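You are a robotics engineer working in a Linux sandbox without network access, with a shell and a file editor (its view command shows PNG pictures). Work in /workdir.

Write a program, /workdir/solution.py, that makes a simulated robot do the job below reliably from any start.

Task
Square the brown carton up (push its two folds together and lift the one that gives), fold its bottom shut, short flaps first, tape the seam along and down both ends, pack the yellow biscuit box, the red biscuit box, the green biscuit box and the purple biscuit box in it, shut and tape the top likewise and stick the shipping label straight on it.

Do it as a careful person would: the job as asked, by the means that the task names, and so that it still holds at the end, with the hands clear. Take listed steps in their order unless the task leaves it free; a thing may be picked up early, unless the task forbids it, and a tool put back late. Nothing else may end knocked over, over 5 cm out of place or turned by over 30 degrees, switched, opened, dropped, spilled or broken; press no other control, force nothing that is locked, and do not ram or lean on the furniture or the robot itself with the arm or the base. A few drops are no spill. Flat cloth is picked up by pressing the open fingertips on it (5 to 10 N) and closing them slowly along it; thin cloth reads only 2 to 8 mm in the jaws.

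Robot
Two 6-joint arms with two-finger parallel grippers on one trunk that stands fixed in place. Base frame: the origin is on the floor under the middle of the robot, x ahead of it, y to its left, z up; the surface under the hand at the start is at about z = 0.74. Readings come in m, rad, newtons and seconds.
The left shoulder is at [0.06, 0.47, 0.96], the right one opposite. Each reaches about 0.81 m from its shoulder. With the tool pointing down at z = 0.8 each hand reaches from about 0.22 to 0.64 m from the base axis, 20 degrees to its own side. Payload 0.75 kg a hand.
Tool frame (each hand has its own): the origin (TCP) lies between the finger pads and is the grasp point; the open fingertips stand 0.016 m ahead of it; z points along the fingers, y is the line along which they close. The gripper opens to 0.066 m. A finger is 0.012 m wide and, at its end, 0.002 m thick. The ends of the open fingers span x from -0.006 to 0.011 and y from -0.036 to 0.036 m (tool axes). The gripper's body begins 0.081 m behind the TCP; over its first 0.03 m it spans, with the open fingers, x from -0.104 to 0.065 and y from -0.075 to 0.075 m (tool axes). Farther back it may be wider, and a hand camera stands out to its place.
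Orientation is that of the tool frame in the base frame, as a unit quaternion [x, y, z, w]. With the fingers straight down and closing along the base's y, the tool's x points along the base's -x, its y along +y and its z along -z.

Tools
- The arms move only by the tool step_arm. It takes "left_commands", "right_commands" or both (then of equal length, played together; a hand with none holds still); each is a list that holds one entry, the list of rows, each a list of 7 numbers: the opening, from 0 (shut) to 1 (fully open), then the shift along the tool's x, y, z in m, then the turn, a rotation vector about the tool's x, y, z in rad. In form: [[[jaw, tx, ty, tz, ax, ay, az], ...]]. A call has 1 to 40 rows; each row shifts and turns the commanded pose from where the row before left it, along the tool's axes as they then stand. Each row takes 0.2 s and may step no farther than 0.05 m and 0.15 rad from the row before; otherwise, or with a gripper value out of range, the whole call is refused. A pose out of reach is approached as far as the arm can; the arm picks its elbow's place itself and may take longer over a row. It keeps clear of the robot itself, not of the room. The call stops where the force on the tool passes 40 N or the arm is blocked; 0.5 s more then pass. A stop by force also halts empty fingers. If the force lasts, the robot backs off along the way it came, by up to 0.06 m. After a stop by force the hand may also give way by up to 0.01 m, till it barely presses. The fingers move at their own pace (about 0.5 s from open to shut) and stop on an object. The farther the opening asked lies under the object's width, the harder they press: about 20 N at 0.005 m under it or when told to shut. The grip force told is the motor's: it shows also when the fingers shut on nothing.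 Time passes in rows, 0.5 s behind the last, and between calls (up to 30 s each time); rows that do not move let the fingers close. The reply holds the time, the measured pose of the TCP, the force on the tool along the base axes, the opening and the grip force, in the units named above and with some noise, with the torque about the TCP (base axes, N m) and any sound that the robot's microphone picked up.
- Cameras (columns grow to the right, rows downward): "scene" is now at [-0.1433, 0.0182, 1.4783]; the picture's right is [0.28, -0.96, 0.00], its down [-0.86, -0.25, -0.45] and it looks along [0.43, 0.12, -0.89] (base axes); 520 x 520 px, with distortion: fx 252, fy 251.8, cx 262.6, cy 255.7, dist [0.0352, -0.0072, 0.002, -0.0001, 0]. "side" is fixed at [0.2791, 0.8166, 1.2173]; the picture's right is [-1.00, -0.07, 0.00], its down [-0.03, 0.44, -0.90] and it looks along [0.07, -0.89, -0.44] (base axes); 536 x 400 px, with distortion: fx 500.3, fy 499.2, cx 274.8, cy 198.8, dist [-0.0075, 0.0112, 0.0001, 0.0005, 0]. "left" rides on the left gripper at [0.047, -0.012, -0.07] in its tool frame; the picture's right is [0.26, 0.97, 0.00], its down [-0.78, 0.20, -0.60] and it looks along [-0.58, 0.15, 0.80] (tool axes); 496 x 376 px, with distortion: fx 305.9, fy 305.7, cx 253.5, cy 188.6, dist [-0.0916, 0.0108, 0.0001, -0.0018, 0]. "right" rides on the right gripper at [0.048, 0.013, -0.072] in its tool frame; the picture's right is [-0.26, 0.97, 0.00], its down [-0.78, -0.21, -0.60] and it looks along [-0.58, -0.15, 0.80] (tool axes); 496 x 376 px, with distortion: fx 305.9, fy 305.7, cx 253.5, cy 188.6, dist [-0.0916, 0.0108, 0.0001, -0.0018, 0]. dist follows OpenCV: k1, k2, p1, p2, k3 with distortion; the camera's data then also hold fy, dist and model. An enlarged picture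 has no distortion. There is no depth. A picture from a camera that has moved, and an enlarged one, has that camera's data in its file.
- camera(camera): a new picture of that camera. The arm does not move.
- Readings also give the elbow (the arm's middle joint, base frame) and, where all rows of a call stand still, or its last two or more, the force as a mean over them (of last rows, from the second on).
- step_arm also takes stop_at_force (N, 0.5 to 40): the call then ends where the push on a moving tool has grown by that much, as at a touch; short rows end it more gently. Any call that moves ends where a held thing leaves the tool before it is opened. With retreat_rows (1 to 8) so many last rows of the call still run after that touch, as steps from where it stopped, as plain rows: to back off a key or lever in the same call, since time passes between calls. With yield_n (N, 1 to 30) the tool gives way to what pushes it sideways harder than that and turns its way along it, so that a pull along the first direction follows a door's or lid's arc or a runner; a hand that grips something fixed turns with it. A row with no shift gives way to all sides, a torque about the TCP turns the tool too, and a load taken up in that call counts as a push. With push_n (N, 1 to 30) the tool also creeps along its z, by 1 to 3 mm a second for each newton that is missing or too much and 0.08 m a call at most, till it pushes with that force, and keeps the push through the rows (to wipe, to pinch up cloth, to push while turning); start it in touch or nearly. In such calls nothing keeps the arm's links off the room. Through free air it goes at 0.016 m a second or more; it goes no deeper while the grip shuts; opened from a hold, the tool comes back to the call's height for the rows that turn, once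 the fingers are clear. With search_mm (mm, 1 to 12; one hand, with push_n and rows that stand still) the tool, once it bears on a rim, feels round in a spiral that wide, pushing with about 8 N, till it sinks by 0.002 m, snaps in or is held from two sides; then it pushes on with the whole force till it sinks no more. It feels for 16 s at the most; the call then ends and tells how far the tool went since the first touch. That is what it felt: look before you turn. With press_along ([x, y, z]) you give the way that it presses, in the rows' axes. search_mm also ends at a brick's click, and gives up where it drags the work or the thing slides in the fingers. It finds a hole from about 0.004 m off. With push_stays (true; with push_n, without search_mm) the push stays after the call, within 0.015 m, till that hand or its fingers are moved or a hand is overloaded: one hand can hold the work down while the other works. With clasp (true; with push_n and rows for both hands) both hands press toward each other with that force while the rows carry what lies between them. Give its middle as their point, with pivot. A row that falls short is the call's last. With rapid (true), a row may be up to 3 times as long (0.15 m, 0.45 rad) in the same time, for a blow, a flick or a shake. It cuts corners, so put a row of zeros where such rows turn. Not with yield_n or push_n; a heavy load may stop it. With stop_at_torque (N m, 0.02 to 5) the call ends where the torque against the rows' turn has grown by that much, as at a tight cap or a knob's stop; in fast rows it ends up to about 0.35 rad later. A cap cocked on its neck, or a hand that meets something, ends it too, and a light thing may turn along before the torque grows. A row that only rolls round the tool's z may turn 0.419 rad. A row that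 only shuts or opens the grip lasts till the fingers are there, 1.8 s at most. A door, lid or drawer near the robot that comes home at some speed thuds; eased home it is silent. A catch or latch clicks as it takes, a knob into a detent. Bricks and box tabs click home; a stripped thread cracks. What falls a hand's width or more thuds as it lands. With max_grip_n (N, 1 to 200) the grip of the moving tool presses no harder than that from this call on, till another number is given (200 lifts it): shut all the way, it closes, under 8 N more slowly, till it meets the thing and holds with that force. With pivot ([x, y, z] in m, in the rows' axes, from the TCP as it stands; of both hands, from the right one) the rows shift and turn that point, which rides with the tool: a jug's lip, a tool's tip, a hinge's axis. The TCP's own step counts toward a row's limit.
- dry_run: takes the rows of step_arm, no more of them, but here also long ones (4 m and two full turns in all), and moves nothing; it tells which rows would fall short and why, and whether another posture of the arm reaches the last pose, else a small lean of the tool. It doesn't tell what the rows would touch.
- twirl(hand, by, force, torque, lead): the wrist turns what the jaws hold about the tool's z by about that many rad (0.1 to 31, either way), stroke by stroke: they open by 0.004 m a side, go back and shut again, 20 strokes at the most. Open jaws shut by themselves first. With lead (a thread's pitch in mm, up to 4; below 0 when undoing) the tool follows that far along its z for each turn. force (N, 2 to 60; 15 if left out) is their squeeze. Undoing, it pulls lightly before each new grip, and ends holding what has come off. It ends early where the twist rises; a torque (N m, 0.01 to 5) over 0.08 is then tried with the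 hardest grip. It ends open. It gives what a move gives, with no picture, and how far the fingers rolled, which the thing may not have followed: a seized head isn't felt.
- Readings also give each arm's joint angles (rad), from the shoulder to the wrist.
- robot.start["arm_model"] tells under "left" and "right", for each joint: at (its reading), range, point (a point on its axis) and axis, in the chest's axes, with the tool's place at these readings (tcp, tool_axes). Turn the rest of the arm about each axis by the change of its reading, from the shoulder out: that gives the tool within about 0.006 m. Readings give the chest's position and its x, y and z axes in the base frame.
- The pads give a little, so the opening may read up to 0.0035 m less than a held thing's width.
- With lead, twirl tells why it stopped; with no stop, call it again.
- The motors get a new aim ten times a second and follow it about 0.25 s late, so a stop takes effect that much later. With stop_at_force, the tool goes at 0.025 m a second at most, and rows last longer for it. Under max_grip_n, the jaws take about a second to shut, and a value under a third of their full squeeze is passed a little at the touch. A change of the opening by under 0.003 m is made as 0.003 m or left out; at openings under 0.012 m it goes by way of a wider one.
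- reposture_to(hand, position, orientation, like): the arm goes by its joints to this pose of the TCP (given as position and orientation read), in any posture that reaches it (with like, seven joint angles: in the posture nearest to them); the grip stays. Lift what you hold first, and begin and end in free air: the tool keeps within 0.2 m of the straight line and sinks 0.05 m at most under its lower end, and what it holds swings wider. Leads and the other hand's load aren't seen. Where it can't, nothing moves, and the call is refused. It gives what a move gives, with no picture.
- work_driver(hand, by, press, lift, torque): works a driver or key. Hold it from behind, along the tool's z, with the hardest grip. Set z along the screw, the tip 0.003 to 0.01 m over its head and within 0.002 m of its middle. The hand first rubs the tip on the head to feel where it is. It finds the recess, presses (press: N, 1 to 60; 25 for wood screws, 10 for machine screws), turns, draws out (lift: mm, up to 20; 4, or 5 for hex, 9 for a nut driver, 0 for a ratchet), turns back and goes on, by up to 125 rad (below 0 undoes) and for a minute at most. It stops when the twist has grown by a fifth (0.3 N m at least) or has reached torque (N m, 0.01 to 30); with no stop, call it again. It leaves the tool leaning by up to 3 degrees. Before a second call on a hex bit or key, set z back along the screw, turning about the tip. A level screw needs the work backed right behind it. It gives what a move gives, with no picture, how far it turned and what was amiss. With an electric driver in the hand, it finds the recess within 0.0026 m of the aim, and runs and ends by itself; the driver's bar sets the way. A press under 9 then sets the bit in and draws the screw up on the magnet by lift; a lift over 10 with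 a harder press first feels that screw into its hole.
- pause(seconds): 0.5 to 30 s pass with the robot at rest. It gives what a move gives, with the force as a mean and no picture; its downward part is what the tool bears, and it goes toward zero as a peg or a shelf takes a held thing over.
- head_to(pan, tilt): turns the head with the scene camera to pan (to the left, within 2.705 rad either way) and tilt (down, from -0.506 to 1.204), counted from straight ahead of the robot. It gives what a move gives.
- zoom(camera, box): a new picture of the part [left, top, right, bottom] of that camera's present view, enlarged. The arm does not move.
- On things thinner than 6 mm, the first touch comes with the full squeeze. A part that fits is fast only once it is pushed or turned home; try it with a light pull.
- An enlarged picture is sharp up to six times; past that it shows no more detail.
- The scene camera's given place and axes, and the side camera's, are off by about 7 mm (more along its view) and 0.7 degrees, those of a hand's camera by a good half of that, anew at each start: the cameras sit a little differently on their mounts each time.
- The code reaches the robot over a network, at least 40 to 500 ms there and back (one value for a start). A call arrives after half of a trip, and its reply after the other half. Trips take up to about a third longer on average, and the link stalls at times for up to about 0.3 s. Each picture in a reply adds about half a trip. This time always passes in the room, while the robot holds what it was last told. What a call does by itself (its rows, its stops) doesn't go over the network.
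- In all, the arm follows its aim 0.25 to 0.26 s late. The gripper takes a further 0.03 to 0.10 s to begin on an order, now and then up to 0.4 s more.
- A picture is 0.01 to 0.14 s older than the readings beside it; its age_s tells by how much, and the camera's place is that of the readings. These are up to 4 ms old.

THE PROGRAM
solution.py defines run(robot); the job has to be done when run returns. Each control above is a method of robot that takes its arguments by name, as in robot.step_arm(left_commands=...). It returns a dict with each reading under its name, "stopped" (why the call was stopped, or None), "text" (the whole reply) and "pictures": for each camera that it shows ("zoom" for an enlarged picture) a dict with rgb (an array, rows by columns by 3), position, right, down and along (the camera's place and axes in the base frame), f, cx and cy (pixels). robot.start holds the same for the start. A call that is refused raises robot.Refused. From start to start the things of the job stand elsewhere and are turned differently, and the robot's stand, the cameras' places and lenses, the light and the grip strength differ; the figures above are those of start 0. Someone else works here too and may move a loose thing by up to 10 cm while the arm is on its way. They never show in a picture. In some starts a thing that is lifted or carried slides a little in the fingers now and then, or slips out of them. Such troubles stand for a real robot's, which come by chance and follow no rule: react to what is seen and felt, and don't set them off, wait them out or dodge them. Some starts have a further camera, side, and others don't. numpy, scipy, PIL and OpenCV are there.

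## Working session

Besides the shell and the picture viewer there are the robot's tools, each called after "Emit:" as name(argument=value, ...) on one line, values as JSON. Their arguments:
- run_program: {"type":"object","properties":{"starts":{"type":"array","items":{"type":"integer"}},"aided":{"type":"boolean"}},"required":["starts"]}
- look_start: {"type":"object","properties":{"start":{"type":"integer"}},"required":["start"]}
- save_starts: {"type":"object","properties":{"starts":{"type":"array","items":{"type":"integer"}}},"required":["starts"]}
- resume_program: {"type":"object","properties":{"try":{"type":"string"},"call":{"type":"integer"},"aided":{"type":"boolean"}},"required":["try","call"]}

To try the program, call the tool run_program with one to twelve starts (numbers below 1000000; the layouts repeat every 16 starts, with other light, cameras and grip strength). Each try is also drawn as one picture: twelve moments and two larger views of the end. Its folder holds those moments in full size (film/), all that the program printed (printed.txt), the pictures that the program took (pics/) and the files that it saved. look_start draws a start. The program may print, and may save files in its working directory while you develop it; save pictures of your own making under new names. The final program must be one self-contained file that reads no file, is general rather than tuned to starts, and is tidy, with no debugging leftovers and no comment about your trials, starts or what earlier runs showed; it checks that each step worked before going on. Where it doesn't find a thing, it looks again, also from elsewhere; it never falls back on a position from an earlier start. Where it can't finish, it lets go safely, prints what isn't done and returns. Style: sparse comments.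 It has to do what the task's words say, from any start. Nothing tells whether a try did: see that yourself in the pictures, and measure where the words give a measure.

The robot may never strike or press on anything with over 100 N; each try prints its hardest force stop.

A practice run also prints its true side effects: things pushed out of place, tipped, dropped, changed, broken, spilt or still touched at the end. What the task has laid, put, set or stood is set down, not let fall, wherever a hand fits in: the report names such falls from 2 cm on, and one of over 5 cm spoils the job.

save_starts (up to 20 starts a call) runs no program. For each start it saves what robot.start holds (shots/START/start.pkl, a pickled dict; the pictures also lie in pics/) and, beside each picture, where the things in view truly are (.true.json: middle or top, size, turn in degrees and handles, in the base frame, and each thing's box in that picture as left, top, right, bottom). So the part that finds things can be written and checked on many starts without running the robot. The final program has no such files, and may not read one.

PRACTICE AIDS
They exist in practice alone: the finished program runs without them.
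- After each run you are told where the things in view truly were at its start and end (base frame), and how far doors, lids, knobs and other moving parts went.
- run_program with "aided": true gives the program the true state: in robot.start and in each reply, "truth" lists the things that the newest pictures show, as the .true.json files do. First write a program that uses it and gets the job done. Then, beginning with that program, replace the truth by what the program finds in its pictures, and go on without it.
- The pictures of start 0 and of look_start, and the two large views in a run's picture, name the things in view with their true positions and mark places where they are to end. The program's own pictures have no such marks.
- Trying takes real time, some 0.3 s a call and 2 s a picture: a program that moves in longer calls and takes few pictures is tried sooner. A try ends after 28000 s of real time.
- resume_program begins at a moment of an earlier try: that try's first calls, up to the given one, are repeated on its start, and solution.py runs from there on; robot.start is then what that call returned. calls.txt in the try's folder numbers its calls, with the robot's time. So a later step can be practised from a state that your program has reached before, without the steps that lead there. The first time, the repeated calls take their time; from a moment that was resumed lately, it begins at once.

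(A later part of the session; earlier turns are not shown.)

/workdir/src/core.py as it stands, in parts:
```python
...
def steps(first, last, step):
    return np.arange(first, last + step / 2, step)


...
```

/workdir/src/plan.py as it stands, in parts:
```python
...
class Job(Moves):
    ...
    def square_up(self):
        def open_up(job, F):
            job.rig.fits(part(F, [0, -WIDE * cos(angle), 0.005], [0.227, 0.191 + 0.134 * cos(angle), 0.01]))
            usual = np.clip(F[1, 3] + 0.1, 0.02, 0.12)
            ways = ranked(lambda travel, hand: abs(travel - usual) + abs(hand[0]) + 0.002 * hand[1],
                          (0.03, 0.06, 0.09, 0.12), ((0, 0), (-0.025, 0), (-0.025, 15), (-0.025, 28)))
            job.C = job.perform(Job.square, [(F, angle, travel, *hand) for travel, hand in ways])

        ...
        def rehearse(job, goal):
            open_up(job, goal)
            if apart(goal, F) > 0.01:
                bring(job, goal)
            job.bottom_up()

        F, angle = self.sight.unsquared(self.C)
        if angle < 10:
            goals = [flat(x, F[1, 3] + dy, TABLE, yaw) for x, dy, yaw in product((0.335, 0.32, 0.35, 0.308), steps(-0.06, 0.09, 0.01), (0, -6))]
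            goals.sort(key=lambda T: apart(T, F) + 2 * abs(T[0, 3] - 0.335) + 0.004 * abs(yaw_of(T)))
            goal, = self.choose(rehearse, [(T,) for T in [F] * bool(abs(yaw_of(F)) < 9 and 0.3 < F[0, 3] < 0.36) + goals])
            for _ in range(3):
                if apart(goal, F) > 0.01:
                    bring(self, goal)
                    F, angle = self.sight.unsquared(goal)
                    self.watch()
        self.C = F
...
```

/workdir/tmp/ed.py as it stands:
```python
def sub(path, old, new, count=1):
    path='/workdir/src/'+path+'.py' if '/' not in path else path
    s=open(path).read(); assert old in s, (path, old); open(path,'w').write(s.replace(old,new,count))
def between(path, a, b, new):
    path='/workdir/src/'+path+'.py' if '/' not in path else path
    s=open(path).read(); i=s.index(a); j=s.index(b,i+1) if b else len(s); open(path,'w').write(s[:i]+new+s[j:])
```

```bash
cd /workdir && cat src/dev.py && cat B F S
```

```text
import json, pickle, os, sys, types, traceback, time
np.set_printoptions(precision=4, suppress=True, linewidth=220)
_LOG = open("log.txt", "w")
TRUTH, CALLS, OPT = {}, [0], {"watch": False}
def log(*a):
    print(*a, file=_LOG, flush=True)
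def fmt(c):
    if isinstance(c, np.ndarray) and c.shape == (4, 4): return '(%.3f %.3f %.0f)' % tuple(place_of(c))
    if isinstance(c, (tuple, list, np.ndarray)): return '[' + ' '.join(map(fmt, c)) + ']'
    return '%.3g' % c if isinstance(c, (float, np.floating)) else str(c)
def mm(v): return '[' + ' '.join('%.0f' % (1000 * x) for x in v) + ']'
class Counter:
    def __init__(self, robot):
        self._r, self.start, self.Refused = robot, robot.start, robot.Refused
    def __getattr__(self, k):
        f = getattr(self._r, k)
        def call(**kw):
            CALLS[0] += 1
            r = f(**kw)
            if k in ("zoom", "camera") and "truth" in r:
                TRUTH.clear(); TRUTH.update({t["name"].replace("brown carton ", "").replace(" biscuit box", ""): t for t in r["truth"]})
            hs = " ".join(l for l in r["text"].split("\n") if l.startswith("heard"))
            if r.get("stopped"): log(f"!! {CALLS[0]} {k}", r["stopped"][:100], hs)
            elif hs: log(f"   {CALLS[0]}", hs[:100])
            if k == "step_arm":
                extra = [l for l in r["text"].split("\n") if l.strip() and not l.startswith(("time_s", "left_", "right_", "chest", "head", "left joints", "right joints", "truth", "heard", "stop"))]
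                if extra: log(f"?? {CALLS[0]}", str(extra)[:250])
            return r
        return call
def true_box():
    t = TRUTH
    th = [t[k]["now"] if k != "back wall" else 180 - t[k]["now"] for k in ("right wall", "left wall", "back wall") if k in t]
    th = th[0] if th else 90.0
    c, s = cos(th), sin(th)
    o = np.array([-0.067 * c, 0.067 * s, 0])
    loc = {"left wall": (0.1 - 0.134 * c, 0.134 * s, 0), "right wall": (-0.1, 0, 0), "back wall": (-0.1 - 0.134 * c, 0.134 * s, 0)}
    for e, sg in (("bottom", -1), ("top", 1)):
        loc.update({f"front {e} flap": (0, -0.0015, sg * 0.0455), f"back {e} flap": (-0.134 * c, 0.134 * s + 0.0015, sg * 0.0455),
                    f"left {e} flap": (0.1015 - 0.067 * c, 0.067 * s, sg * 0.042), f"right {e} flap": (-0.1015 - 0.067 * c, 0.067 * s, sg * 0.042)})
    A, B = [], []
    for k, p in loc.items():
        if k in t: A.append(np.array(p) - o); B.append(t[k]["pivot"])
        if k in t and k.endswith("wall"): A.append(np.array(p) - o - 0.06 * Z); B.append(t[k]["pivot"] + 0.06 * np.array(t[k]["axis"]))
    if "brown carton" in t: A.append(np.array([0, -0.0015, 0]) - o); B.append(t["brown carton"]["centre"])
    A, B = np.array(A), np.array(B); assert len(A) >= 3
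    R = Rot.align_vectors(B - B.mean(0), A - A.mean(0))[0].as_matrix()
    return frame(R, B.mean(0) - R @ A.mean(0)), th
def true_carton():
    try: K, th = true_box()
    except Exception: return "?"
    p = at(K, [0.067 * cos(th), -0.067 * sin(th), 0]) if abs(K[2, 2]) < 0.5 else K[:3, 3]
    fl = " ".join(f"{k[0]}{k.split()[1][0]}{v['now']:.0f}" for k, v in sorted(TRUTH.items(), key=lambda kv: kv[0].split()[1:] + [kv[0]]) if k.endswith("flap") and abs(v["now"]) > 3)
    fl = fl.replace("bb90 ", "").replace("fb90 ", "").replace("lb90 ", "").replace("rb90", "")
    tilt = min(np.degrees(np.arccos(min(1, abs(K[2, k])))) for k in (1, 2))
    return f"{p[0]:.3f} {p[1]:.3f} {wrap(yaw_of(K) - 90, 180):.0f} th{th:.0f}" + (f" tilt{tilt:.0f} z{K[2, 3]:.3f}" if tilt > 2 else "") + " " + fl
def true_gun(rig):
    g = TRUTH["red tape gun"]; h = np.array(g["handles"][0]); d = np.array(g["centre"]) - h
    return frame(Rot.align_vectors([unit(d), rig.pose("right")[:3, 1]], [unit([0.093, 0.017, 0]), Y], weights=[100, 1])[0].as_matrix(), h)
_fit, LAST = fit, []
def fit(views, model, guess, doubt, screens=()):
    x, share = _fit(views, model, guess, doubt, screens); LAST.append((views[0], model(*x), screens, share)); del LAST[:-40]
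    return x, share
def overlay(name, v, parts, screens):
    im = np.clip(v.rgb * 130, 0, 255).astype(np.uint8).copy()
    for u, w in v.outline(parts, screens)[2]: cv2.circle(im, (int(round(u)), int(round(w))), 1, (0, 255, 255), -1)
    cv2.imwrite(f"v{CALLS[0]:04d}_{name.replace(' ', '_')}.jpg", im[..., ::-1])
def sight_note(self, name, *w):
    if name in HANDS: return (w[0] < 7 or w[1] > 0.9) and log("  align", name, *map(fmt, w[:3]))
    if name == "contents": return log(f"  {CALLS[0]} contents", w[0])
    if name == "tape":
        im = np.clip(w[0].rgb * 150, 0, 255).astype(np.uint8).copy()
        for u, v in w[0].project(w[1]): cv2.circle(im, (int(round(u)), int(round(v))), 1, (0, 255, 255), -1)
        cv2.imwrite(f"v{CALLS[0]:04d}_tape.jpg", im[..., ::-1])
        return log(f"  {CALLS[0]} tape", *(["%.2f" % v for v in w[2]] if w[2].max() > 0.75 else ["ok %.2f" % w[2].max()]))
    x, share, t = w[0], w[1], ""
    for v, parts, screens, s in LAST[::-1]:
        if s == share: overlay(name, v, parts, screens); break
    if name.startswith("confirm"):
        if (share > 0.45 and np.hypot(*x[:2]) < 0.0055) or w[2] <= 25: return
    elif name == "carton": t = true_carton()
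    elif name in TRUTH:
        b = TRUTH[name]; e = x[:2] - b["centre"][:2]; a = wrap(x[2] - b["yaw"], 180); t = f"err {mm(e)} {a:.0f}"
        if np.linalg.norm(e) < 0.003 and abs(a) < 4 and share > 0.6: return
    elif name == "gun" and "red tape gun" in TRUTH:
        g = TRUTH["red tape gun"]; t = f"err {mm(x[:2] - at(flat(*g['handles'][0], g['yaw']), ROLL)[:2])} {x[2] - g['yaw']:.0f}"
    elif name in ("feeder", "label") and "shipping label" in TRUTH:
        b = TRUTH["shipping label"]; t = f"true {b['centre']} {b['yaw']} {b['tilt']}"
    elif name == "held":
        if "red tape gun" not in TRUTH: return
        G = true_gun(self.rig); E = LAST[-1][1][3].T[:3, 3]; H = inv(self.rig.pose("right")) @ G
        return log(f"  {CALLS[0]} held {share:.2f} err", mm(E - at(G, ROLLER)), "psi", round(np.degrees(np.arctan2(H[0, 0], H[2, 0]))))
    log(f"  {CALLS[0]} see {name}", fmt(x), f"{share:.2f}", *w[2:], t)
Sight.note = sight_note
def job_note(self, tag, *w):
    rig = self.rig
    if isinstance(rig, Rehearsal): return
    if tag == "step":
        log(f"## step {w[0]} {list(WORK)[w[0]]} try {w[1]} call {CALLS[0]} t={rig.reply['time_s']:.0f} real={time.time() - T0:.0f}")
        if not w[1]: checkpoint(self, w[0])
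        if w[0] >= OPT.get("stop", 99) or w[1] >= OPT.get("tries", 9): raise SystemError("stop")
    elif tag == "trouble":
        log("!! TROUBLE", CALLS[0], str(w[0])[:110], [f.name for f in traceback.extract_tb(w[0].__traceback__)[1:] if f.name not in ("play", "move", "go", "both", "perform")])
        peek(self, "trouble")
    elif w or tag.startswith("rated"):
        if not tag.endswith("1.00") or "rehearse" in tag: log("  " + tag, *map(fmt, w))
    else:
        out = [f"  {CALLS[0]} {tag}: lag"] + [mm(rig.lag(h)) for h in HANDS] + ["o", *[round(1000 * rig.opening(h), 1) for h in HANDS]]
        if OPT["watch"]:
            peek(self, tag); out += [true_carton()]
            if "red tape gun" in TRUTH and TRUTH["red tape gun"]["centre"][2] > 0.78:
                D = inv(self.C) @ true_gun(rig); out += ["roller", mm(at(D, ROLLER)), "lean", round(np.degrees(np.arctan2(-D[1, 0], -D[2, 0])))]
            log(*out)
Moves.note = job_note
def peek(job, tag, size=0.26):
    if "scene" not in job.sight.grey: return
    v = job.sight.zoom(np.array([0.36, -0.04, 0.86]), size)
    cv2.imwrite(f"v{CALLS[0]:04d}_{''.join(c for c in tag if c.isalpha())[:10]}.jpg", np.clip(v.rgb * 130, 0, 255).astype(np.uint8)[..., ::-1])
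def as_module():
    m = types.ModuleType(Rig.__module__); m.__dict__.update(globals()); sys.modules[Rig.__module__] = m
def checkpoint(job, n):
    robot = job.rig.robot; job.rig.robot = job.sight.robot = None
    pickle.dump((CALLS[0], n, job, dict(FAULTS)), open(f"cp{n}.pkl", "wb")); job.rig.robot = job.sight.robot = robot
T0 = time.time()
def run(robot):
    import warnings; warnings.simplefilter('ignore')
    as_module(); OPT.update(OPTIONS); robot = Counter(robot)
    try:
        if OPT.get("cp"):
            CALLS[0], n, job, faults = pickle.load(open("/workdir/runs/" + OPT["cp"], "rb")); FAULTS.update(faults); job.rig.robot = job.sight.robot = robot; job.rig.sounds = ""; job.packed = set(job.packed)
            if OPT.get("call"): CALLS[0] = OPT["call"]; job.rig.reply = robot.start; job.rig.rebase(*HANDS)
        else:
            rig = Rig(robot); job, n = Job(rig, Sight(rig)), 0
        OPT.get("main", carry_out)(job, n)
        peek(job, "end", 0.15); log("## end", CALLS[0], true_carton(), f"real={time.time() - T0:.0f}")
    except Exception as e:
        log("!! CRASH", repr(e), [(f.name, f.lineno) for f in traceback.extract_tb(e.__traceback__)[1:]])
#!/bin/bash
# ./B 'dict(...)' : build the practice program with these options; src/exp.py is appended if EXP=1
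cd /workdir; cat src/core.py src/room.py src/eye.py src/sight.py src/job.py src/plan.py src/dev.py $([ -n "$EXP" ] && echo src/exp.py) > solution.py
echo "OPTIONS = dict($1)" >> solution.py; python3 -m pyflakes solution.py 2>/dev/null | grep -v "imported but\|redefinition"; python3 -c "import ast;ast.parse(open('solution.py').read())"
#!/usr/bin/env python3
# ./F : build the clean program
import re, ast, subprocess
s = "".join(open(f"/workdir/src/{n}.py").read() for n in "core room eye sight job plan".split())
s = re.sub(r"    def note\(self, \*what\):\n        pass\n\n", "", s)
s = re.sub(r"^ *(if [^\n]*: )?(self|job)\.note\([^\n]*\n", "", s, flags=re.M)
s = s.replace('''    rig = Rig(robot)
    carry_out(Job(rig, Sight(rig)), 0)


def carry_out(job, first):
''', '''    rig = Rig(robot)
    job = Job(rig, Sight(rig))
''').replace("range(first, len(work))", "range(len(work))").replace("for attempt in range(", "for _ in range(")
assert ".note(" not in s and "carry_out" not in s
ast.parse(s); open("/workdir/solution.py", "w").write(s)
print(len(s.split("\n")), "lines", subprocess.run("python3 -m pyflakes /workdir/solution.py", shell=True, capture_output=True, text=True).stdout)
#!/bin/bash
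# ./S RUN : short summary of a run's logs
cd /workdir; for d in $(ls -d runs/$1_start* | sort -t t -k3 -n); do echo "== ${d#*_start}: $(tail -1 $d/printed.txt | cut -c1-90) | $(grep '^##' $d/log.txt | tail -1 | cut -c4-90)"; grep "^!!\|  aside\|snap, rip\|tape [0-9]" $d/log.txt | cut -c1-${W:-170} | head -${N:-8}; done
```

```bash
cd /workdir && cat src/job.py
```

```text
NOSE = np.array([0.243, 0, -0.029])
GRIP, SWING = 0.011, 41
UPSIDE_DOWN, RIGHT_WAY_UP = TABLE + WALL + FLAP, TABLE + WALL + 0.0015
GUN_WEIGHT = 3.6 * Z
# The end walls' angle, the tilt that keeps the left one off the hand, and the squeeze that the creases need.
SQUARING = ((6, 0, 8), (7.5, 0, 20), (13, 0, 19), (20, 0, 13), (30, 0, 12), (45, 0, 11), (60, 0, 9),
            (75, 3, 8), (90, 8, 7), (105, 15, 6.5), (120, 25, 6), (137, 36, 6.5))
# Ways to take a box: tilt, side tilt, yaw, offset along it and which end is which.
PACKING = ranked(lambda tilt, side, yaw, offset, end: abs(tilt - 18) + 1.2 * abs(side) + 1.2 * abs(yaw) - 600 * offset,
                 (18, 10, 25), (0, -8, 8, -15, 15), (0, -10, 10), (0.018, 0.011), (0, 180))
FETCHING = ranked(lambda tilt, side, yaw, offset, end: 0.3 * abs(tilt - 15) + 1.2 * abs(side) + 1.2 * abs(yaw) + 300 * abs(offset),
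                  (15, 0, 25, 35), (0, -10, 10, -20, 20), (0, -12, 12), (0, -0.02, 0.02), (0, 180))


def leaning(outward, forward=0.0):
    """Fingers down and closing along y, the wrist leant to the left and toward the robot."""
    return turn(Y, -forward) @ turn(X, -outward) @ DOWN


def inward(s, pitch):
    """Fingers pointing in from the left (s = 1) or right end, closing across, the camera block on top."""
    return aim([0, -s * cos(pitch), -sin(pitch)], -s * X)


def upright(R):
    return R if R[2, 0] < 0 else R @ turn(Z, 180)


def gun_grip(swing):
    """The tool in the frame of the gun, which has swung by this much from the fingers' line."""
    return frame(aim([cos(swing), 0, sin(swing)], Y), [GRIP, 0, 0]) @ frame(None, [-0.004, 0, -0.012])


def carrying(lean):
    return frame(turn(Z, 25) @ leaning(0, lean), [0.34, -0.43, 1.13])


def gun_at(C, y, z, lean, x=0.0):
    """The gun travelling toward the carton's right end with its roller's middle at (x, y, z)."""
    G = np.column_stack([[0, -sin(lean), -cos(lean)], [0, cos(lean), -sin(lean)], X])
    return C @ frame(G, np.array([x, y, z]) - G @ ROLLER)


def body(C, flaps=0.0):
    """The standing carton as a block, with this much of its flaps above C."""
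    return part(C, [0, 0, (TABLE - C[2, 3] + flaps) / 2], [2 * WIDE + 0.006, 2 * LONG + 0.006, C[2, 3] - TABLE + flaps])


def squeeze(T, force):
    """Both hands' push toward each other along the y of T."""
    return {hand: -s * force * T[:3, 1] for hand, s in SIGNS}


def above_end(C):
    return lambda s, up, tilt: C @ tip_at([0.005, s * (LONG + 0.0015), up], leaning(0, tilt))


def pincer(pitch, yaw, depth):
    """Fingertips at the origin, closing up and down."""
    R = turn(Z, yaw) @ aim([cos(pitch), 0, -sin(pitch)], Z)
    return tip_at(depth * unit(R[:, 2] * [1, 1, 0]), R)


def dabber(L, x, z):
    return L @ tip_at([x, 0, z], upright(aim([-cos(60), 0, -sin(60)], Y)))


def hold(grip):
    """A box in the tool's frame once it has lined up with the pads."""
    B = inv(grip)
    return frame(aim(B[:3, 2] * [1, 0, 1], np.sign(B[1, 1]) * Y), B[:3, 3] * [1, 0, 1])


def descent(T):
    return [shifted(T, 0.07 * Z - 0.02 * T[:3, 2]), shifted(T, 0.025 * Z), T]


def has_room(hand, T, others):
    return (max(map(slack, postures(hand, T)), default=-1) > 0.04 and gap(hand_points(T, 1), others) > 0.004
            and gap(at(T, BODY), others) > 0.012 and best_posture(hand, descent(T))[0] > 0.04)


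def grips(box, others, ways):
    """The hands that can take a box, each with its pose in the box's frame, best first."""
    hands = sorted(HANDS, key=lambda h: np.linalg.norm(box.T[:3, 3] - SHOULDER[h]))
    for tilt, side, yaw, offset, end in ways:
        depth = 0.0135 + 0.0002 * abs(side)
        grip = frame(turn(Z, end)) @ tip_at([offset, 0, box.half[2] - depth], turn(Z, yaw) @ turn(X, side) @ leaning(0, tilt))
        yield from ((hand, grip) for hand in hands if has_room(hand, box.T @ grip, others))


class Moves:
    """The hands' movements; with a rehearsal for a rig, they are only thought through."""

    def __init__(self, rig, sight):
        self.rig, self.sight, self.grip, self.notch = rig, sight, gun_grip(SWING), 0.0

    def trial(self, floor):
        trial = copy.copy(self)
        trial.rig = Rehearsal(self.rig, floor)
        trial.sight = Foresight(trial.rig, self.sight)
        return trial

    def choose(self, step, choices):
        """The choice with which a step leaves most room and has fewest boxes in its way; early ones are preferred."""
        best, merit, handicap = None, self.rig.floor, 0.0
        for choice in choices:
            handicap += 0.004 * (merit > 0.2)
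            if merit + handicap >= 1:
                break
            trial = self.trial(merit + handicap)
            try:
                step(trial, *choice)
            except Failed:
                continue
            value = trial.rig.rating - handicap - 0.1 * len(trial.rig.in_the_way)
            if value > merit:
                best, merit = choice, value
        self.note(f"rated {step.__name__} {merit:.2f}", best)
        if best is None:
            raise Failed("the hands have no room for it")
        return best

    def perform(self, step, choices):
        return step(self, *self.choose(step, choices))

    def both(self, pose, *steps, **options):
        """Play pose(s, *step) with the left hand (s = 1) and the right."""
        return self.rig.move(*[[pose(s, *np.atleast_1d(step)) for step in steps] for _, s in SIGNS], **options)

    def enter_both(self, pose, *steps):
        for hand, s in SIGNS:
            self.rig.enter(hand, [pose(s, *np.atleast_1d(step)) for step in steps])

    def jaws(self, width, rest=1):
        self.rig.move(jaw={h: width for h in HANDS}, rest=rest)

    def pinch_both(self):
        self.jaws(0, rest=2)
        self.note("pinched")
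        for hand in HANDS:
            self.rig.check_grip(hand, "flap", 0.001, 0.005)

    def note(self, *what):
        pass

    def lift_off(self, hand):
        self.rig.go(hand, push=np.zeros(3))
        self.rig.go(hand, shifted(self.rig.goal(hand), 0.04 * Z), speed=0.1)

    def drag(self, F, goal, x, bulge):
        """Press two fingertips on the flat carton and slide it to goal."""
        def carton(share):
            return shifted(blend(F, goal, share), bulge * sin(180 * share) * Y)

        def finger(s, share, up=0.0):
            T = carton(share)
            return tip_at(at(T, [x, 0.095 * s - 0.017, 0.007 + up]), T[:3, :3] @ leaning(6 * s, 6))

        for share in (1, 0.7, 0.4):
            self.rig.fits(part(carton(share), [0, -WIDE, 0.005], [0.227, 0.325, 0.01]))
        self.jaws(0, rest=0)
        self.enter_both(finger, (0, 0.07), 0, 0.5, 1, (1, 0.07))
        self.both(finger, (0, 0.018), speed=0.08, rest=1)
        self.rig.settle(*HANDS, within=0.002)
        self.sight.confirm("carton")
        self.both(finger, 0, speed=0.015, push=dict.fromkeys(HANDS, -3 * Z))
        self.rig.move(push=dict.fromkeys(HANDS, -7 * Z), rest=1)
        self.both(finger, 0.25, 0.5, 0.75, 1, speed=0.05, spin=0.25, rest=2)
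        self.both(finger, (1, 0.015), speed=0.05, push=dict.fromkeys(HANDS, 0 * Z))
        self.both(finger, (1, 0.07))

    def square(self, F, start, travel, x, forward):
        """Push the two folds together, lift the right one and take the end walls well past upright; it moves right by travel."""
        rig, table, shut = self.rig, {1: 0.0, -1: 0.0}, start < 10

        def fold(s, angle, tilt=0.0, back=0.0, up=0.0):
            y, z = s * back - LONG - travel * (cos(start) - cos(min(angle, 90))), table[s] + up + 0.003
            if s > 0:
                R = leaning(max(34, angle - tilt - 45), forward)
                return F @ tip_at([x, y + 2 * LONG * cos(tilt), z + 2 * LONG * sin(tilt) - (0.003 if angle < 30 else 0.0015)], R, -0.0015)
            return F @ tip_at([0, y - 2 * WIDE * cos(angle - tilt), z + 2 * WIDE * sin(angle - tilt) + self.notch], leaning(-max(14, tilt + 8)), -0.033)

        def tips():
            return np.array([at(inv(F) @ rig.pose(hand), [0, side, TIP]) for hand, side in zip(HANDS, (-0.0015, -0.033))])

        def diagonal(angle):
            return 2 * np.array([0, LONG + WIDE * cos(angle), -WIDE * sin(angle)])

        def press(angle, tilt, force):
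            """Returns by how much the fingertips are nearer to each other than the folds should be."""
            along, down = F[:3, :3] @ turn(X, tilt) @ unit(diagonal(angle)), Z * (tilt > 0)
            self.both(fold, (angle, tilt), speed=0.05, push={"left": -force * along - down - 3 * Z * (angle < 30), "right": force * along - down})
            if angle in (30, 75, 137): self.note(f"{angle}")
            return np.linalg.norm(diagonal(angle)) - np.linalg.norm(np.subtract(*tips()))

        def withdraw(angle, tilt):
            self.both(fold, (angle, tilt, 0.015, 0.002), speed=0.04, push=squeeze(F, 0))
            self.both(fold, (angle, tilt, 0.04, 0.05), speed=0.1)
            rig.park()

        rig.move(jaw={"left": 0, "right": 1})
        self.enter_both(fold, (start, 0, 0.012, 0.1), (start, 0, 0.012))
        self.both(fold, (start, 0, 0.012, 0.018), speed=0.08, rest=1)
        rig.settle(*HANDS, within=0.002)
        self.sight.confirm("carton")
        if shut:
            rig.move(fold(1, 0, 0, 0.012, -0.0025), fold(-1, 0, 0, 0.012, -0.004), speed=0.015, push=dict.fromkeys(HANDS, -3 * Z), rest=1)
            table = dict(zip(table, tips()[:, 2]))
        self.both(fold, (start, 0, 0.01), speed=0.015, push={"left": -3 * Z * shut, "right": 0 * Z}, rest=1)
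        rig.settle(*HANDS[shut:], within=0.0007)
        play = press(start, 0, 5)
        for stage in [stage for stage in SQUARING if stage[0] > start + 1]:
            ahead = press(*stage) - play
            self.note("ahead", stage[0], 1000 * ahead)
            if shut and 30 <= stage[0] <= 60 and not -0.55 * (0.334 - np.linalg.norm(diagonal(stage[0]))) < ahead < 0.015:
                self.notch = np.clip(self.notch - 0.0013 * np.sign(ahead), -0.002, 0.002)
                press(start, 0, 3)
                withdraw(start, 0)
                raise Failed("the carton did not open")
        rig.pause(6)
        for stage in ((120, 21, 4), (105, 11, 2), (90, 3, 0)):
            press(*stage)
        rig.fits(part(F, [0, -travel * cos(start), 0.07], [0.227, 0.21, 0.14]))
        withdraw(90, 3)
        return F @ frame(None, [0, -travel * cos(start), 0])

    def stand(self, K, C, pitch=41):
        """Take the lying carton by the short flaps at its near end and stand it with that end up."""
        rig = self.rig
        end = C @ frame(np.column_stack([Y, X, -Z]), [0, 0, -WALL / 2])
        R = aim([0, -cos(pitch), sin(pitch)], X)
        R = R if R[1, 0] < 0 else R @ turn(Z, 180)

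        def carton(share, up):
            T = blend(K, end, share)
            if up:
                T[2, 3] = TABLE + up + (end[2, 3] - TABLE) * sin(90 * share) + 0.07 * cos(90 * share) + 0.02 * sin(180 * share)
            return T

        def pinch(s, share, back=0.0, up=0.0):
            return carton(share, up) @ tip_at(np.array([s * (LONG + 0.0015), 0.0022 * (pitch - 36), -0.094]) - back * R[:, 2], R)

        way = [(v, 0, 0.012) for v in np.linspace(0, 1, 12)] + [(1,)]
        self.jaws(0.7, rest=0)
        self.enter_both(pinch, (0, 0.06, 0.07), (0, 0.05), (0,), *way)
        self.sight.confirm("carton")
        self.both(pinch, (0, 0.05), rest=1)
        rig.settle(*HANDS, within=0.002)
        self.both(pinch, (0,), speed=0.06, rest=1)
        self.pinch_both()
        for share in np.linspace(0, 1, 6):
            rig.fits(part(carton(share, 0.012), [0, 0, (end[2, 3] - TABLE - 0.1135) / 2], [0.206, 0.14, end[2, 3] - TABLE + 0.1135]))
        self.both(pinch, *way[:-1], speed=0.1)
        self.both(pinch, (1,), speed=0.03, rest=1)
        self.jaws(0.6, rest=2)
        self.both(above_end(C), (0.07, -35), (0.11, -10), speed=0.12)
        rig.park()

    def flare(self, C, start):
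        """While the left hand holds the carton down, bend its far flap outward to make room for packing."""
        rig = self.rig

        def pinch(angle, back=0.0):
            R = upright(inward(-1, 45))
            return C @ frame(turn(Y, angle), [WIDE, 0, 0]) @ tip_at(np.array([0.0015, -0.035, 0.05]) - back * R[:, 2], R)

        bend = [pinch(a) for a in np.linspace(start, 75, 7)]
        grasp = [above_end(C)(1, up, tilt) for up, tilt in ((0.11, -20), (0.048, -20))]
        rig.move(jaw={"left": 0.6, "right": 0.5})
        rig.enter("left", grasp)
        rig.enter("right", [pinch(start, 0.05)] + bend + [pinch(40, 0.05)])
        rig.settle(*HANDS, within=0.002)
        self.sight.confirm("carton")
        rig.move(grasp[1], bend[0], speed=0.06, rest=1)
        self.pinch_both()
        rig.fits(part(C, [0.03, 0, 0.03], [0.2, 0.206, 0.07]))
        rig.move(push={"left": -10 * Z})
        rig.go("right", bend, spin=0.4, rest=1)
        self.note("bent")
        rig.pause(15)
        rig.go("right", [pinch(55), pinch(40)], spin=0.4, rest=1)
        rig.move(jaw={"left": 0.6, "right": 0.4}, push={"left": 0 * Z}, rest=2)
        rig.move(grasp[0], pinch(40, 0.05), speed=0.1)
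        rig.park()

    def short_flaps(self, C):
        """Fold both short flaps far in and hold them until their creases have set."""
        def finger(s, angle, r=0.046, up=0.0):
            p = [0.013, s * (LONG + 0.0015 - r * sin(angle)), r * cos(angle) - 0.0035 + up]
            return C @ tip_at(p, leaning(s * np.interp(angle, (30, 80, 100, 140), (12.5, 17, 17, 12.5)), 8))

        self.jaws(0, rest=0)
        self.enter_both(finger, (-30, 0.06, 0.06), (-30, 0.06), (90,), (146,))
        self.sight.confirm("carton")
        self.both(finger, (-30, 0.06), rest=1)
        self.rig.settle(*HANDS, within=0.002)
        self.both(finger, (0, 0.054), 30, 55, 80, 100, 120, 140, 150, speed=0.08, rest=1)
        self.note("short over")
        self.rig.pause(30)
        self.rig.pause(20)
        self.both(finger, 120, 100, 80, 55, (55, 0.05, 0.07), speed=0.1)

    def long_flaps(self, C, bent, middle, goal, far=86, rest=45):
        """Pinch the long flaps at opposite ends, slide the carton to middle, bend them to far and slide it on to goal."""
        def carton(share):
            return blend(C, middle, share) if share <= 1 else blend(middle, goal, share - 1)

        def pinch(s, angle, share=1.0, back=0.0, up=0.0):
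            R = upright(inward(s, 31.5))
            angle = max(angle, bent[s])
            T = shifted(carton(share), up * Z) @ frame(turn(Y, s * angle), [-s * WIDE, 0, 0])
            return T @ tip_at(np.array([-s * 0.0015, s * 0.08, 0.045]) - back * R[:, 2], R)

        start = min(bent.values())
        slide = [(0, v, 0, 0.004) for v in np.linspace(0, 1, 5)] + [0]
        bend = list(np.linspace(0, far, 9))
        ease = list(np.linspace(far, rest, 4))
        onward = [(rest, v, 0, 0.003) for v in np.linspace(1, 2, 5)] * (middle is not goal) + [(rest, 2)]
        self.jaws(0.6, rest=0)
        self.enter_both(pinch, (start, 0, 0.06, 0.04), (start, 0, 0.05), (start, 0), (start / 2, 0), *slide, *bend, *ease, *onward, (rest, 2, 0.05))
< truncated lines 324-348 >
...n")
        rig.place(left=path[1], within=0.002)
        rig.go("left", path[2], speed=0.05, push=-7 * Z)
        rig.move(jaw={"left": 0.65}, rest=1)
        rig.go("left", path[3], push=-18 * Z, rest=1)
        self.note("pressed")

    def gun_way(self, G, steps=((0, 8), (10, 7), (20, 5), (30, 4), (40, 2), (50, 1))):
        """From the grip on the lying gun up an arc about its nose; steps pair its rise with the hand's lean."""
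        grip = np.array([GRIP, 0, 0])
        return [G @ frame(leaning(0, lean), NOSE + turn(Y, rise) @ (grip - NOSE) - leaning(0, lean) @ PINCH) for rise, lean in steps]

    def take_gun(self, G):
        """Lift the gun so that it hangs from the fingers."""
        rig = self.rig
        way = self.gun_way(G)
        rig.move(jaw={"right": 0.7})
        rig.enter("right", [shifted(way[0], 0.12 * Z)] + way)
        rig.place(right=shifted(way[0], 0.04 * Z), within=0.002)
        self.sight.confirm("gun")
        for name in GUN_PIECES:
            rig.room.pop(name, None)
        rig.place(right=way[0], speed=0.08)
        rig.go("right", way[0], jaw=0, rest=2)
        rig.check_grip("right", "tape gun", 0.017, 0.026)
        rig.load["right"] = gun_blocks(inv(way[0]) @ G)[:1]
        del self.sight.seen["gun"]
        rig.go("right", way, speed=0.08, push=GUN_WEIGHT / 2)
        high = [way[-1][0, 3] - 0.06, way[-1][1, 3], 1.06]
        rig.go("right", [frame(G[:3, :3] @ DOWN, high)], speed=0.08, push=GUN_WEIGHT, rest=2)
        self.note("hanging")
        rig.go("right", carrying(25), speed=0.1, spin=0.4)
        self.swing_gun()

    def swing_gun(self):
        """Lean the hand over until the gun's weight has swung it to the fingers' near side."""
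        over = SWING + 26
        for _ in range(4):
            self.rig.go("right", [carrying(over), carrying(SWING)], speed=0.1, spin=0.4, rest=2)
            self.grip = self.grip_on_gun(gun_grip(10), (-30, -5, 15, 31))
            if self.short_of_swing() < 2 or over == 88:
                break
            over = min(over + 0.8 * self.short_of_swing() + 1, 88)
        self.note("swung")
        if self.short_of_swing() > 12:
            raise Failed("the tape gun is jammed in the fingers")

    def short_of_swing(self):
        return SWING - degrees(atan2(self.grip[0, 0], self.grip[0, 2]))

    def return_gun(self, G):
        """Lean the gun forward, stand it on its nose and lay it down."""
        rig = self.rig
        way = self.gun_way(G, ((55, SWING + 32), (50, SWING + 20), (45, 45), (40, 25), (30, 12), (20, 8), (10, 8), (0, 8)))
        high = shifted(way[0], 0.11 * Z)
        rig.go("right", [frame(G[:3, :3] @ leaning(0, SWING), high[:3, 3]), high], speed=0.1, spin=0.4, rest=2)
        self.note("swung back")
        rig.go("right", way[0], speed=0.08, rest=1)
        self.note("nose")
        rig.go("right", way[:4], speed=0.08, spin=0.4, push=GUN_WEIGHT / 2, rest=1)
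        self.note("half")
        rig.go("right", way[4:], speed=0.08, push=np.zeros(3), rest=1)
        self.note("laid")
        rig.move(jaw={"right": 0.8}, rest=1)
        rig.load["right"] = []
        rig.room.update(zip(GUN_PIECES, gun_blocks(G)))
        rig.go("right", shifted(rig.goal("right"), 0.13 * Z))

    def hold_aside(self, C, pitch=36, yaw=55, roll=0):
        """Pin the carton down by its near edge, clear of the seam."""
        rig = self.rig
        path = [C @ tip_at([-0.042, 0.02, z], upright(turn(Z, yaw) @ inward(1, pitch)) @ turn(Z, roll)) for z in (0.04, 0.008, 0.003)]
        self.lift_off("left")
        rig.move(jaw={"left": 0})
        rig.enter("left", path)
        rig.settle("left", within=0.002)
        rig.go("left", path[1], speed=0.05)
        rig.go("left", path[2], push=-22 * Z, rest=1)
        self.note("pinned")

    def grip_on_gun(self, grip, swings=(0,)):
        self.rig.check_grip("right", "tape gun", 0.017, 0.03)
        H = self.sight.held_gun(grip, swings)
        self.rig.load["right"] = gun_blocks(inv(H))
        return H

    def roll(self, C, H, *steps, **options):
        self.rig.go("right", [gun_at(C, *step) @ H for step in steps], **{"speed": 0.04, "rest": 1, **options})
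        self.note(f"{np.round(steps[-1], 3)}")

    def poise(self, C, *steps, **options):
        """Carry the gun through free air, see how it hangs and set its roller right; returns the grip."""
        H = self.grip
        self.rig.go("right", [gun_at(C, *step) @ H for step in steps], **{"speed": 0.1, "spin": 0.5, "rest": 1, **options})
        H = self.grip = self.grip_on_gun(H)
        self.rig.place(right=gun_at(C, *steps[-1]) @ H, speed=0.06, within=0.002)
        self.note(f"poised {steps[-1]}")
        return H

    def roll_to(self, C, H, y, z, lean, x, height):
        """Roll along an end wall from where the pressed roller is seen to be until it is at this height."""
        seen = at(inv(C) @ self.rig.pose("right") @ inv(self.sight.held_gun(H)), ROLLER)[2]
        z += height - np.clip(seen, z - 0.022, z + 0.006)
        self.roll(C, H, (y, z, lean, x))
        return z

    def tack(self, C):
        H = self.poise(C, (-0.16, 0.07, -12), (-0.04, 0.045, -10))
        self.roll(C, H, (-0.025, 0.03, -10), (-0.025, 0.016, -8, 0.002))
        self.roll(C, H, (-0.025, 0.012, -8, 0.002), push=-4 * Z)
        self.roll(C, H, (-0.085, 0.012, -8, 0.004))
        self.roll(C, H, (-0.085, 0.03, -10), push=GUN_WEIGHT)
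        self.roll(C, H, (-0.15, 0.09, -20), speed=0.08)

    def strip(self, C):
        """Lay one strip up the left end, along the seam and down the right end, and cut it; returns whether it ran unbroken."""
        rig, along, heard = self.rig, C[:3, 1], []
        self.grip = self.grip_on_gun(self.grip)
        if self.short_of_swing() > 5:
            self.swing_gun()
            self.poise(C, (-0.16, 0.09, -20))
        self.poise(C, (0, 0.07, -20), (0.145, 0.05, -20))
        H = self.poise(C, (0.145, 0, -15), (0.135, -0.034, -8, 0.004), speed=0.06)
        self.roll(C, H, *[(y, -0.034, lean, 0.004) for y, lean in ((0.1, -4), (0.08, 0), (0.06, 3))])
        rig.listen()
        z = self.roll_to(C, H, 0.06, -0.034, 3, 0.005, -0.008)
        heard.append(rig.listen())
        if "rip" not in heard[0]:
            self.roll(C, H, (0.1, z, -4, 0.005), (0.052, z, 3, 0.005))
            heard[0] += rig.listen()
        H = self.poise(C, (0.115, z, -6), (0.12, 0.03, -8), (0.1, 0.035, -8), speed=0.05)
        self.roll(C, H, (0.092, 0.028, -6, 0.002), (0.092, 0.012, -4, 0.002), push=-6 * Z)
        self.roll(C, H, (-0.09, 0.012, -10, 0.005))
        self.roll(C, H, (-0.095, 0.028, -15), push=GUN_WEIGHT)
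        heard.append(rig.listen())
        self.poise(C, (-0.105, 0.038, -40), (-0.112, 0.038, -60), (-0.122, 0.034, -80))
        H = self.poise(C, (-0.13, 0.022, -80), (-0.13, -0.006, -80, -0.003), speed=0.06)
        y = -0.115
        for _ in range(4):
            rig.move(right=gun_at(C, y, -0.006, -80, -0.003) @ H, push={"right": GUN_WEIGHT + 6 * along, "left": -22 * Z - 4 * along}, speed=0.04, rest=1)
            self.note(f"bear {y:.3f}")
            ahead = -rig.lag("right") @ along
            if ahead < 0.003:
                break
            y += ahead
        z = self.roll_to(C, H, y, -0.006, -80, -0.005, -0.034)
        heard.append(rig.listen())
        rig.move(right=gun_at(C, y - 0.025, z + 0.002, -80) @ H, push={"right": GUN_WEIGHT, "left": -22 * Z}, speed=0.04)
        self.roll(C, H, (-0.2, 0.03, -55), speed=0.08)
        self.roll(C, H, (-0.17, 0.09, -25), speed=0.1)
        return all("rip" in sounds and "snap" not in sounds for sounds in heard)

    def slide(self, C, goal):
        """Clasp the end walls between the open fingertips and slide the carton to goal."""
        def clasp(s, share, back=0.0, up=0.0):
            return blend(C, goal, share) @ tip_at([0.018, s * (LONG + 0.002 + back), up - 0.016], upright(inward(s, 9)))

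        self.jaws(0.9, rest=0)
        self.enter_both(clasp, (0, 0.03, 0.08), (0, 0.02), 0, 0.5, 1, (1, 0.03, 0.06))
        self.sight.confirm("carton")
        self.both(clasp, (0, 0.02), speed=0.1, rest=1)
        self.rig.settle(*HANDS, within=0.002)
        self.both(clasp, 0, speed=0.04, push=squeeze(C, 10), rest=1)
        for share in (0.5, 1):
            self.rig.fits(body(blend(C, goal, share)))
        self.both(clasp, 0.25, 0.5, 0.75, 1, speed=0.08, spin=0.3, push=squeeze(goal, 10), rest=1)
        self.both(clasp, (1, 0.02), speed=0.05, push=squeeze(goal, 0))
        self.both(clasp, (1, 0.04, 0.03))

    def lay_down(self, C, x, pitch):
        """Clasp the end walls between three fingertips and tip the carton onto its far wall, its middle at x."""
        def carton(share, up=0.0):
            z = TABLE + up + (WIDE + 0.0035) * sin(90 * share) + (WALL / 2 + FLAP) * cos(90 * share)
            return flat(C[0, 3] + share * (x - C[0, 3]), C[1, 3], z, yaw_of(C)) @ frame(turn(Y, 90 * share))

        def clasp(s, share, back=0.0, up=0.0):
            B = carton(share, up)
            R = C[:3, :3] @ turn(Y, 0 if s > 0 else 90 * share - 45) @ upright(inward(s, pitch))
            return tip_at(at(B, [-0.046 if s > 0 else -0.036, s * (LONG + 0.002 + back), 0.005]), R)

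        roll = [(v, 0, 0.008 * min(1, 5 * v, 5 - 5 * v)) for v in np.linspace(0, 1, 11)]
        self.rig.move(jaw={"left": 0, "right": 0.85})
        self.enter_both(clasp, (0, 0.03, 0.06), (0, 0.02), *roll, (1, 0.03, 0.06))
        self.sight.confirm("carton")
        self.both(clasp, (0, 0.02), speed=0.1, rest=1)
        self.rig.settle(*HANDS, within=0.002)
        self.both(clasp, 0, speed=0.04, push=squeeze(C, 11), rest=1)
        self.note("clasped")
        for share in (0.3, 0.6, 1):
            self.rig.fits(part(carton(share), [0, 0, -FLAP / 2], [0.14, 0.206, WALL + FLAP]))
        self.both(clasp, *roll[1:], speed=0.08, spin=0.4, rest=1)
        self.note("rolled")
        self.both(clasp, (1, 0.02), speed=0.05, push=squeeze(C, 0))
        self.both(clasp, (1, 0.04, 0.08))

    def pick(self, name, hand, grip):
        rig, box = self.rig, self.rig.room[name]
        way = descent(box.T @ grip)
        self.rig.park(OTHER[hand])
        rig.go(hand, jaw=1.0)
        rig.enter(hand, way)
        self.sight.confirm(name, 0.012)
        rig.place(**{hand: way[1]}, speed=0.1)
        box = self.sight.between_fingers(hand, box)
        way = descent(box.T @ grip)
        del rig.room[name], self.sight.seen[name]
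        rig.go(hand, way[1:], speed=0.05, rest=1)
        rig.go(hand, jaw=0, rest=1)
        self.note(f"gripped {name}")
        rig.check_grip(hand, f"{name} box", 2 * box.half[1] - 0.006, 2 * box.half[1] + 0.004)
        rig.load[hand], self.taken_at = [Block(hold(grip), 2 * box.half, name)], box.T @ inv(hold(grip))
        rig.go(hand, way[::-1], speed=0.1)

    def put_down(self, hand, T):
        """Set the held box down on the table with the hand at T."""
        rig, (box,) = self.rig, self.rig.load[hand]
        way = descent(shifted(T, (TABLE + 0.002 - at(T, box.points())[:, 2].min()) * Z))
        rig.enter(hand, way)
        rig.settle(hand, within=0.002)
        rig.check_grip(hand, f"{box.colour} box", 0.025, 0.055)
        rig.go(hand, way, speed=0.08, rest=1)
        rig.go(hand, jaw=1.0, rest=1)
        rig.load[hand] = []
        rig.go(hand, way[::-1], speed=0.1)

    def put_in(self, hand, C, ys, floor, lean):
        """Lower the held box at the first of ys, slide it through the others and let go."""
        rig, (box,) = self.rig, self.rig.load[hand]

        def held(y, up=0.0):
            R = C[:3, :3] @ turn(Z, 60 * y) @ turn(X, 400 * y) @ leaning(0, lean)
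            P = box.points() @ R.T
            middle = at(C, [0.017, y, 0]) - (R @ box.T[:3, 3] @ C[:3, 0]) * C[:3, 0] - TIP * (R[:, 2] @ C[:3, 1]) * C[:3, 1]
            return frame(R, [*middle[:2], TABLE + floor + 0.003 + up - P[:, 2].min()])

        def shaft(y):
            inner = np.clip(y, -0.03, 0.03)
            return [held(inner, 0.18 - floor), held(inner, 0.06), held(y, 0.02), held(y)]

        way = shaft(ys[0]) + [held(y) for y in ys[1:]]
        rig.enter(hand, way)
        rig.settle(hand, within=0.002)
        rig.check_grip(hand, f"{box.colour} box", 0.025, 0.055)
        rig.go(hand, way, speed=0.08, rest=1)
        self.note("down")
        rig.go(hand, jaw=(2 * box.half[1] + 0.0107) / 0.066, rest=1)
        rig.load[hand] = []
        rig.go(hand, shaft(ys[-1])[::-1], speed=0.1)

    def peel(self, L, pitch, yaw):
        """Pinch the label's free end and lift it off the feeder."""
        rig = self.rig
        way = [L @ flat(-0.033 - back, 0, up, 0) @ pincer(pitch, yaw, depth) for back, up, depth in
               ((0, 0.005, -0.035), (0, 0.005, 0), (0.01, 0.022, 0), (0.03, 0.07, 0))]
        rig.go("left", jaw=0.45)
        rig.enter("left", way)
        self.sight.confirm("feeder")
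        rig.room.pop("label", None)
        rig.settle("left")
        rig.go("left", way[1], speed=0.05, rest=1)
        rig.go("left", jaw=0, rest=2)
        rig.go("left", way[2:], speed=0.035, rest=1)
        self.note("peeled")

    def lay_label(self, goal, pitch, yaw):
        """Lower the label about its far end, pin that down with the right hand and let go."""
        rig = self.rig

        def pinch(rise, up=0.0, depth=0.0):
            return aimed @ flat(0.045 - 0.078 * cos(rise), 0, 0.078 * sin(rise) + up, 0) @ pincer(pitch - 5, yaw, depth)

        aimed = goal
        rig.enter("left", [pinch(32, 0.015), pinch(7), pinch(7, 0.06, -0.09)])
        rig.settle("left")
        hanging = goal @ frame(None, [0.045, 0, 0.015]) @ frame(turn(Y, 32)) @ frame(None, [-0.045, 0, 0])
        try:
            aimed = hanging @ inv(self.sight.loose_label(hanging, (0.005, 0.005, 5))) @ goal
        except Failed:
            if self.sight.on_feeder():
                raise
        rig.go("right", jaw=0.45)
        rig.enter("right", [dabber(goal, 0.06, 0.06), dabber(goal, 0.028, 0)])
        rig.place(left=pinch(32, 0.015))
        rig.go("left", [pinch(rise) for rise in (32, 25, 18, 12, 7)], speed=0.03, rest=1)
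        self.note("laid")
        rig.place(right=dabber(goal, 0.028, 0.015), speed=0.1)
        rig.go("right", dabber(goal, 0.028, 0), speed=0.03, push=-6 * Z, rest=2)
        rig.go("left", pinch(7, 0.003), jaw=0.15, rest=1)
        rig.go("left", pinch(7, 0.006, -0.03), speed=0.03, rest=1)
        rig.go("left", pinch(7, 0.06, -0.09), speed=0.1)
        self.rig.park("left")
        for along in (0.0, -0.03):
            rig.go("right", shifted(rig.goal("right"), 0.012 * Z), speed=0.05, push=np.zeros(3))
            rig.place(right=dabber(goal, along, 0.012), speed=0.06, within=0.002)
            rig.go("right", dabber(goal, along, 0), speed=0.03, push=-6 * Z, rest=2)
        rig.go("right", shifted(rig.goal("right"), 0.05 * Z), speed=0.05, push=np.zeros(3))
```

```bash
cd /workdir && python3 - <<'E'
import sys; sys.path.insert(0,'tmp')
from ed import *
sub('plan','((0, 0), (-0.025, 0), (-0.025, 15), (-0.025, 28)))','((0, 0), (-0.025, 0), (-0.025, 15), (-0.025, 21), (-0.025, 27), (-0.035, 27)))')
sub('plan','steps(-0.06, 0.09, 0.01), (0, -6))]','steps(-0.06, 0.13, 0.01), (0, -6))]')
E
cat O; (time TO=2 ./O 0 1 6) 2>&1 | tail -20
```

```text
#!/bin/bash
# ./O [-v] layouts : offline rehearsal on two cores
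export OMP_NUM_THREADS=1 OPENBLAS_NUM_THREADS=1; v=""; [ "$1" = "-v" ] && { v=-v; shift; }
rm -f tmp/o_*.txt; echo "$@" | tr ' ' '\n' | timeout 570 xargs -P2 -I{} sh -c "python3 tmp/off.py $v {} > tmp/o_{}.txt 2>&1"
for s in "$@"; do cat tmp/o_$s.txt | sed 's/ 1.00  / 1 /g' | grep -v '^$'; done
== 0 square_up 0.77 R/roll purple red 37s | bottom_up 0.64 L/deck purple red 1s | 
== 1 square_up 0.88 L/label green 52s | bottom_up 0.64 L/deck green 1s | 
== 6 square_up 0.49 L/deck 18s | bottom_up 0.56 L/deck 1s | 

real	0m57.308s
user	1m49.920s
sys	0m0.200s
```

```bash
cd /workdir && ./B 'watch=True, tries=4' && ./O 3 | cut -c1-600
```

```text
== 3 square_up 1 75s | bottom_up 0.64 L/deck 1s | fold 1 1s | tape 1 0s | tip_over 1 17s | top_up 0.64 L/deck 1s | open_wide 1 0s | pack 1 red 0s | fold 0.82 L/label 53s | tape 1 0s | stick_label 1 0s | 
```

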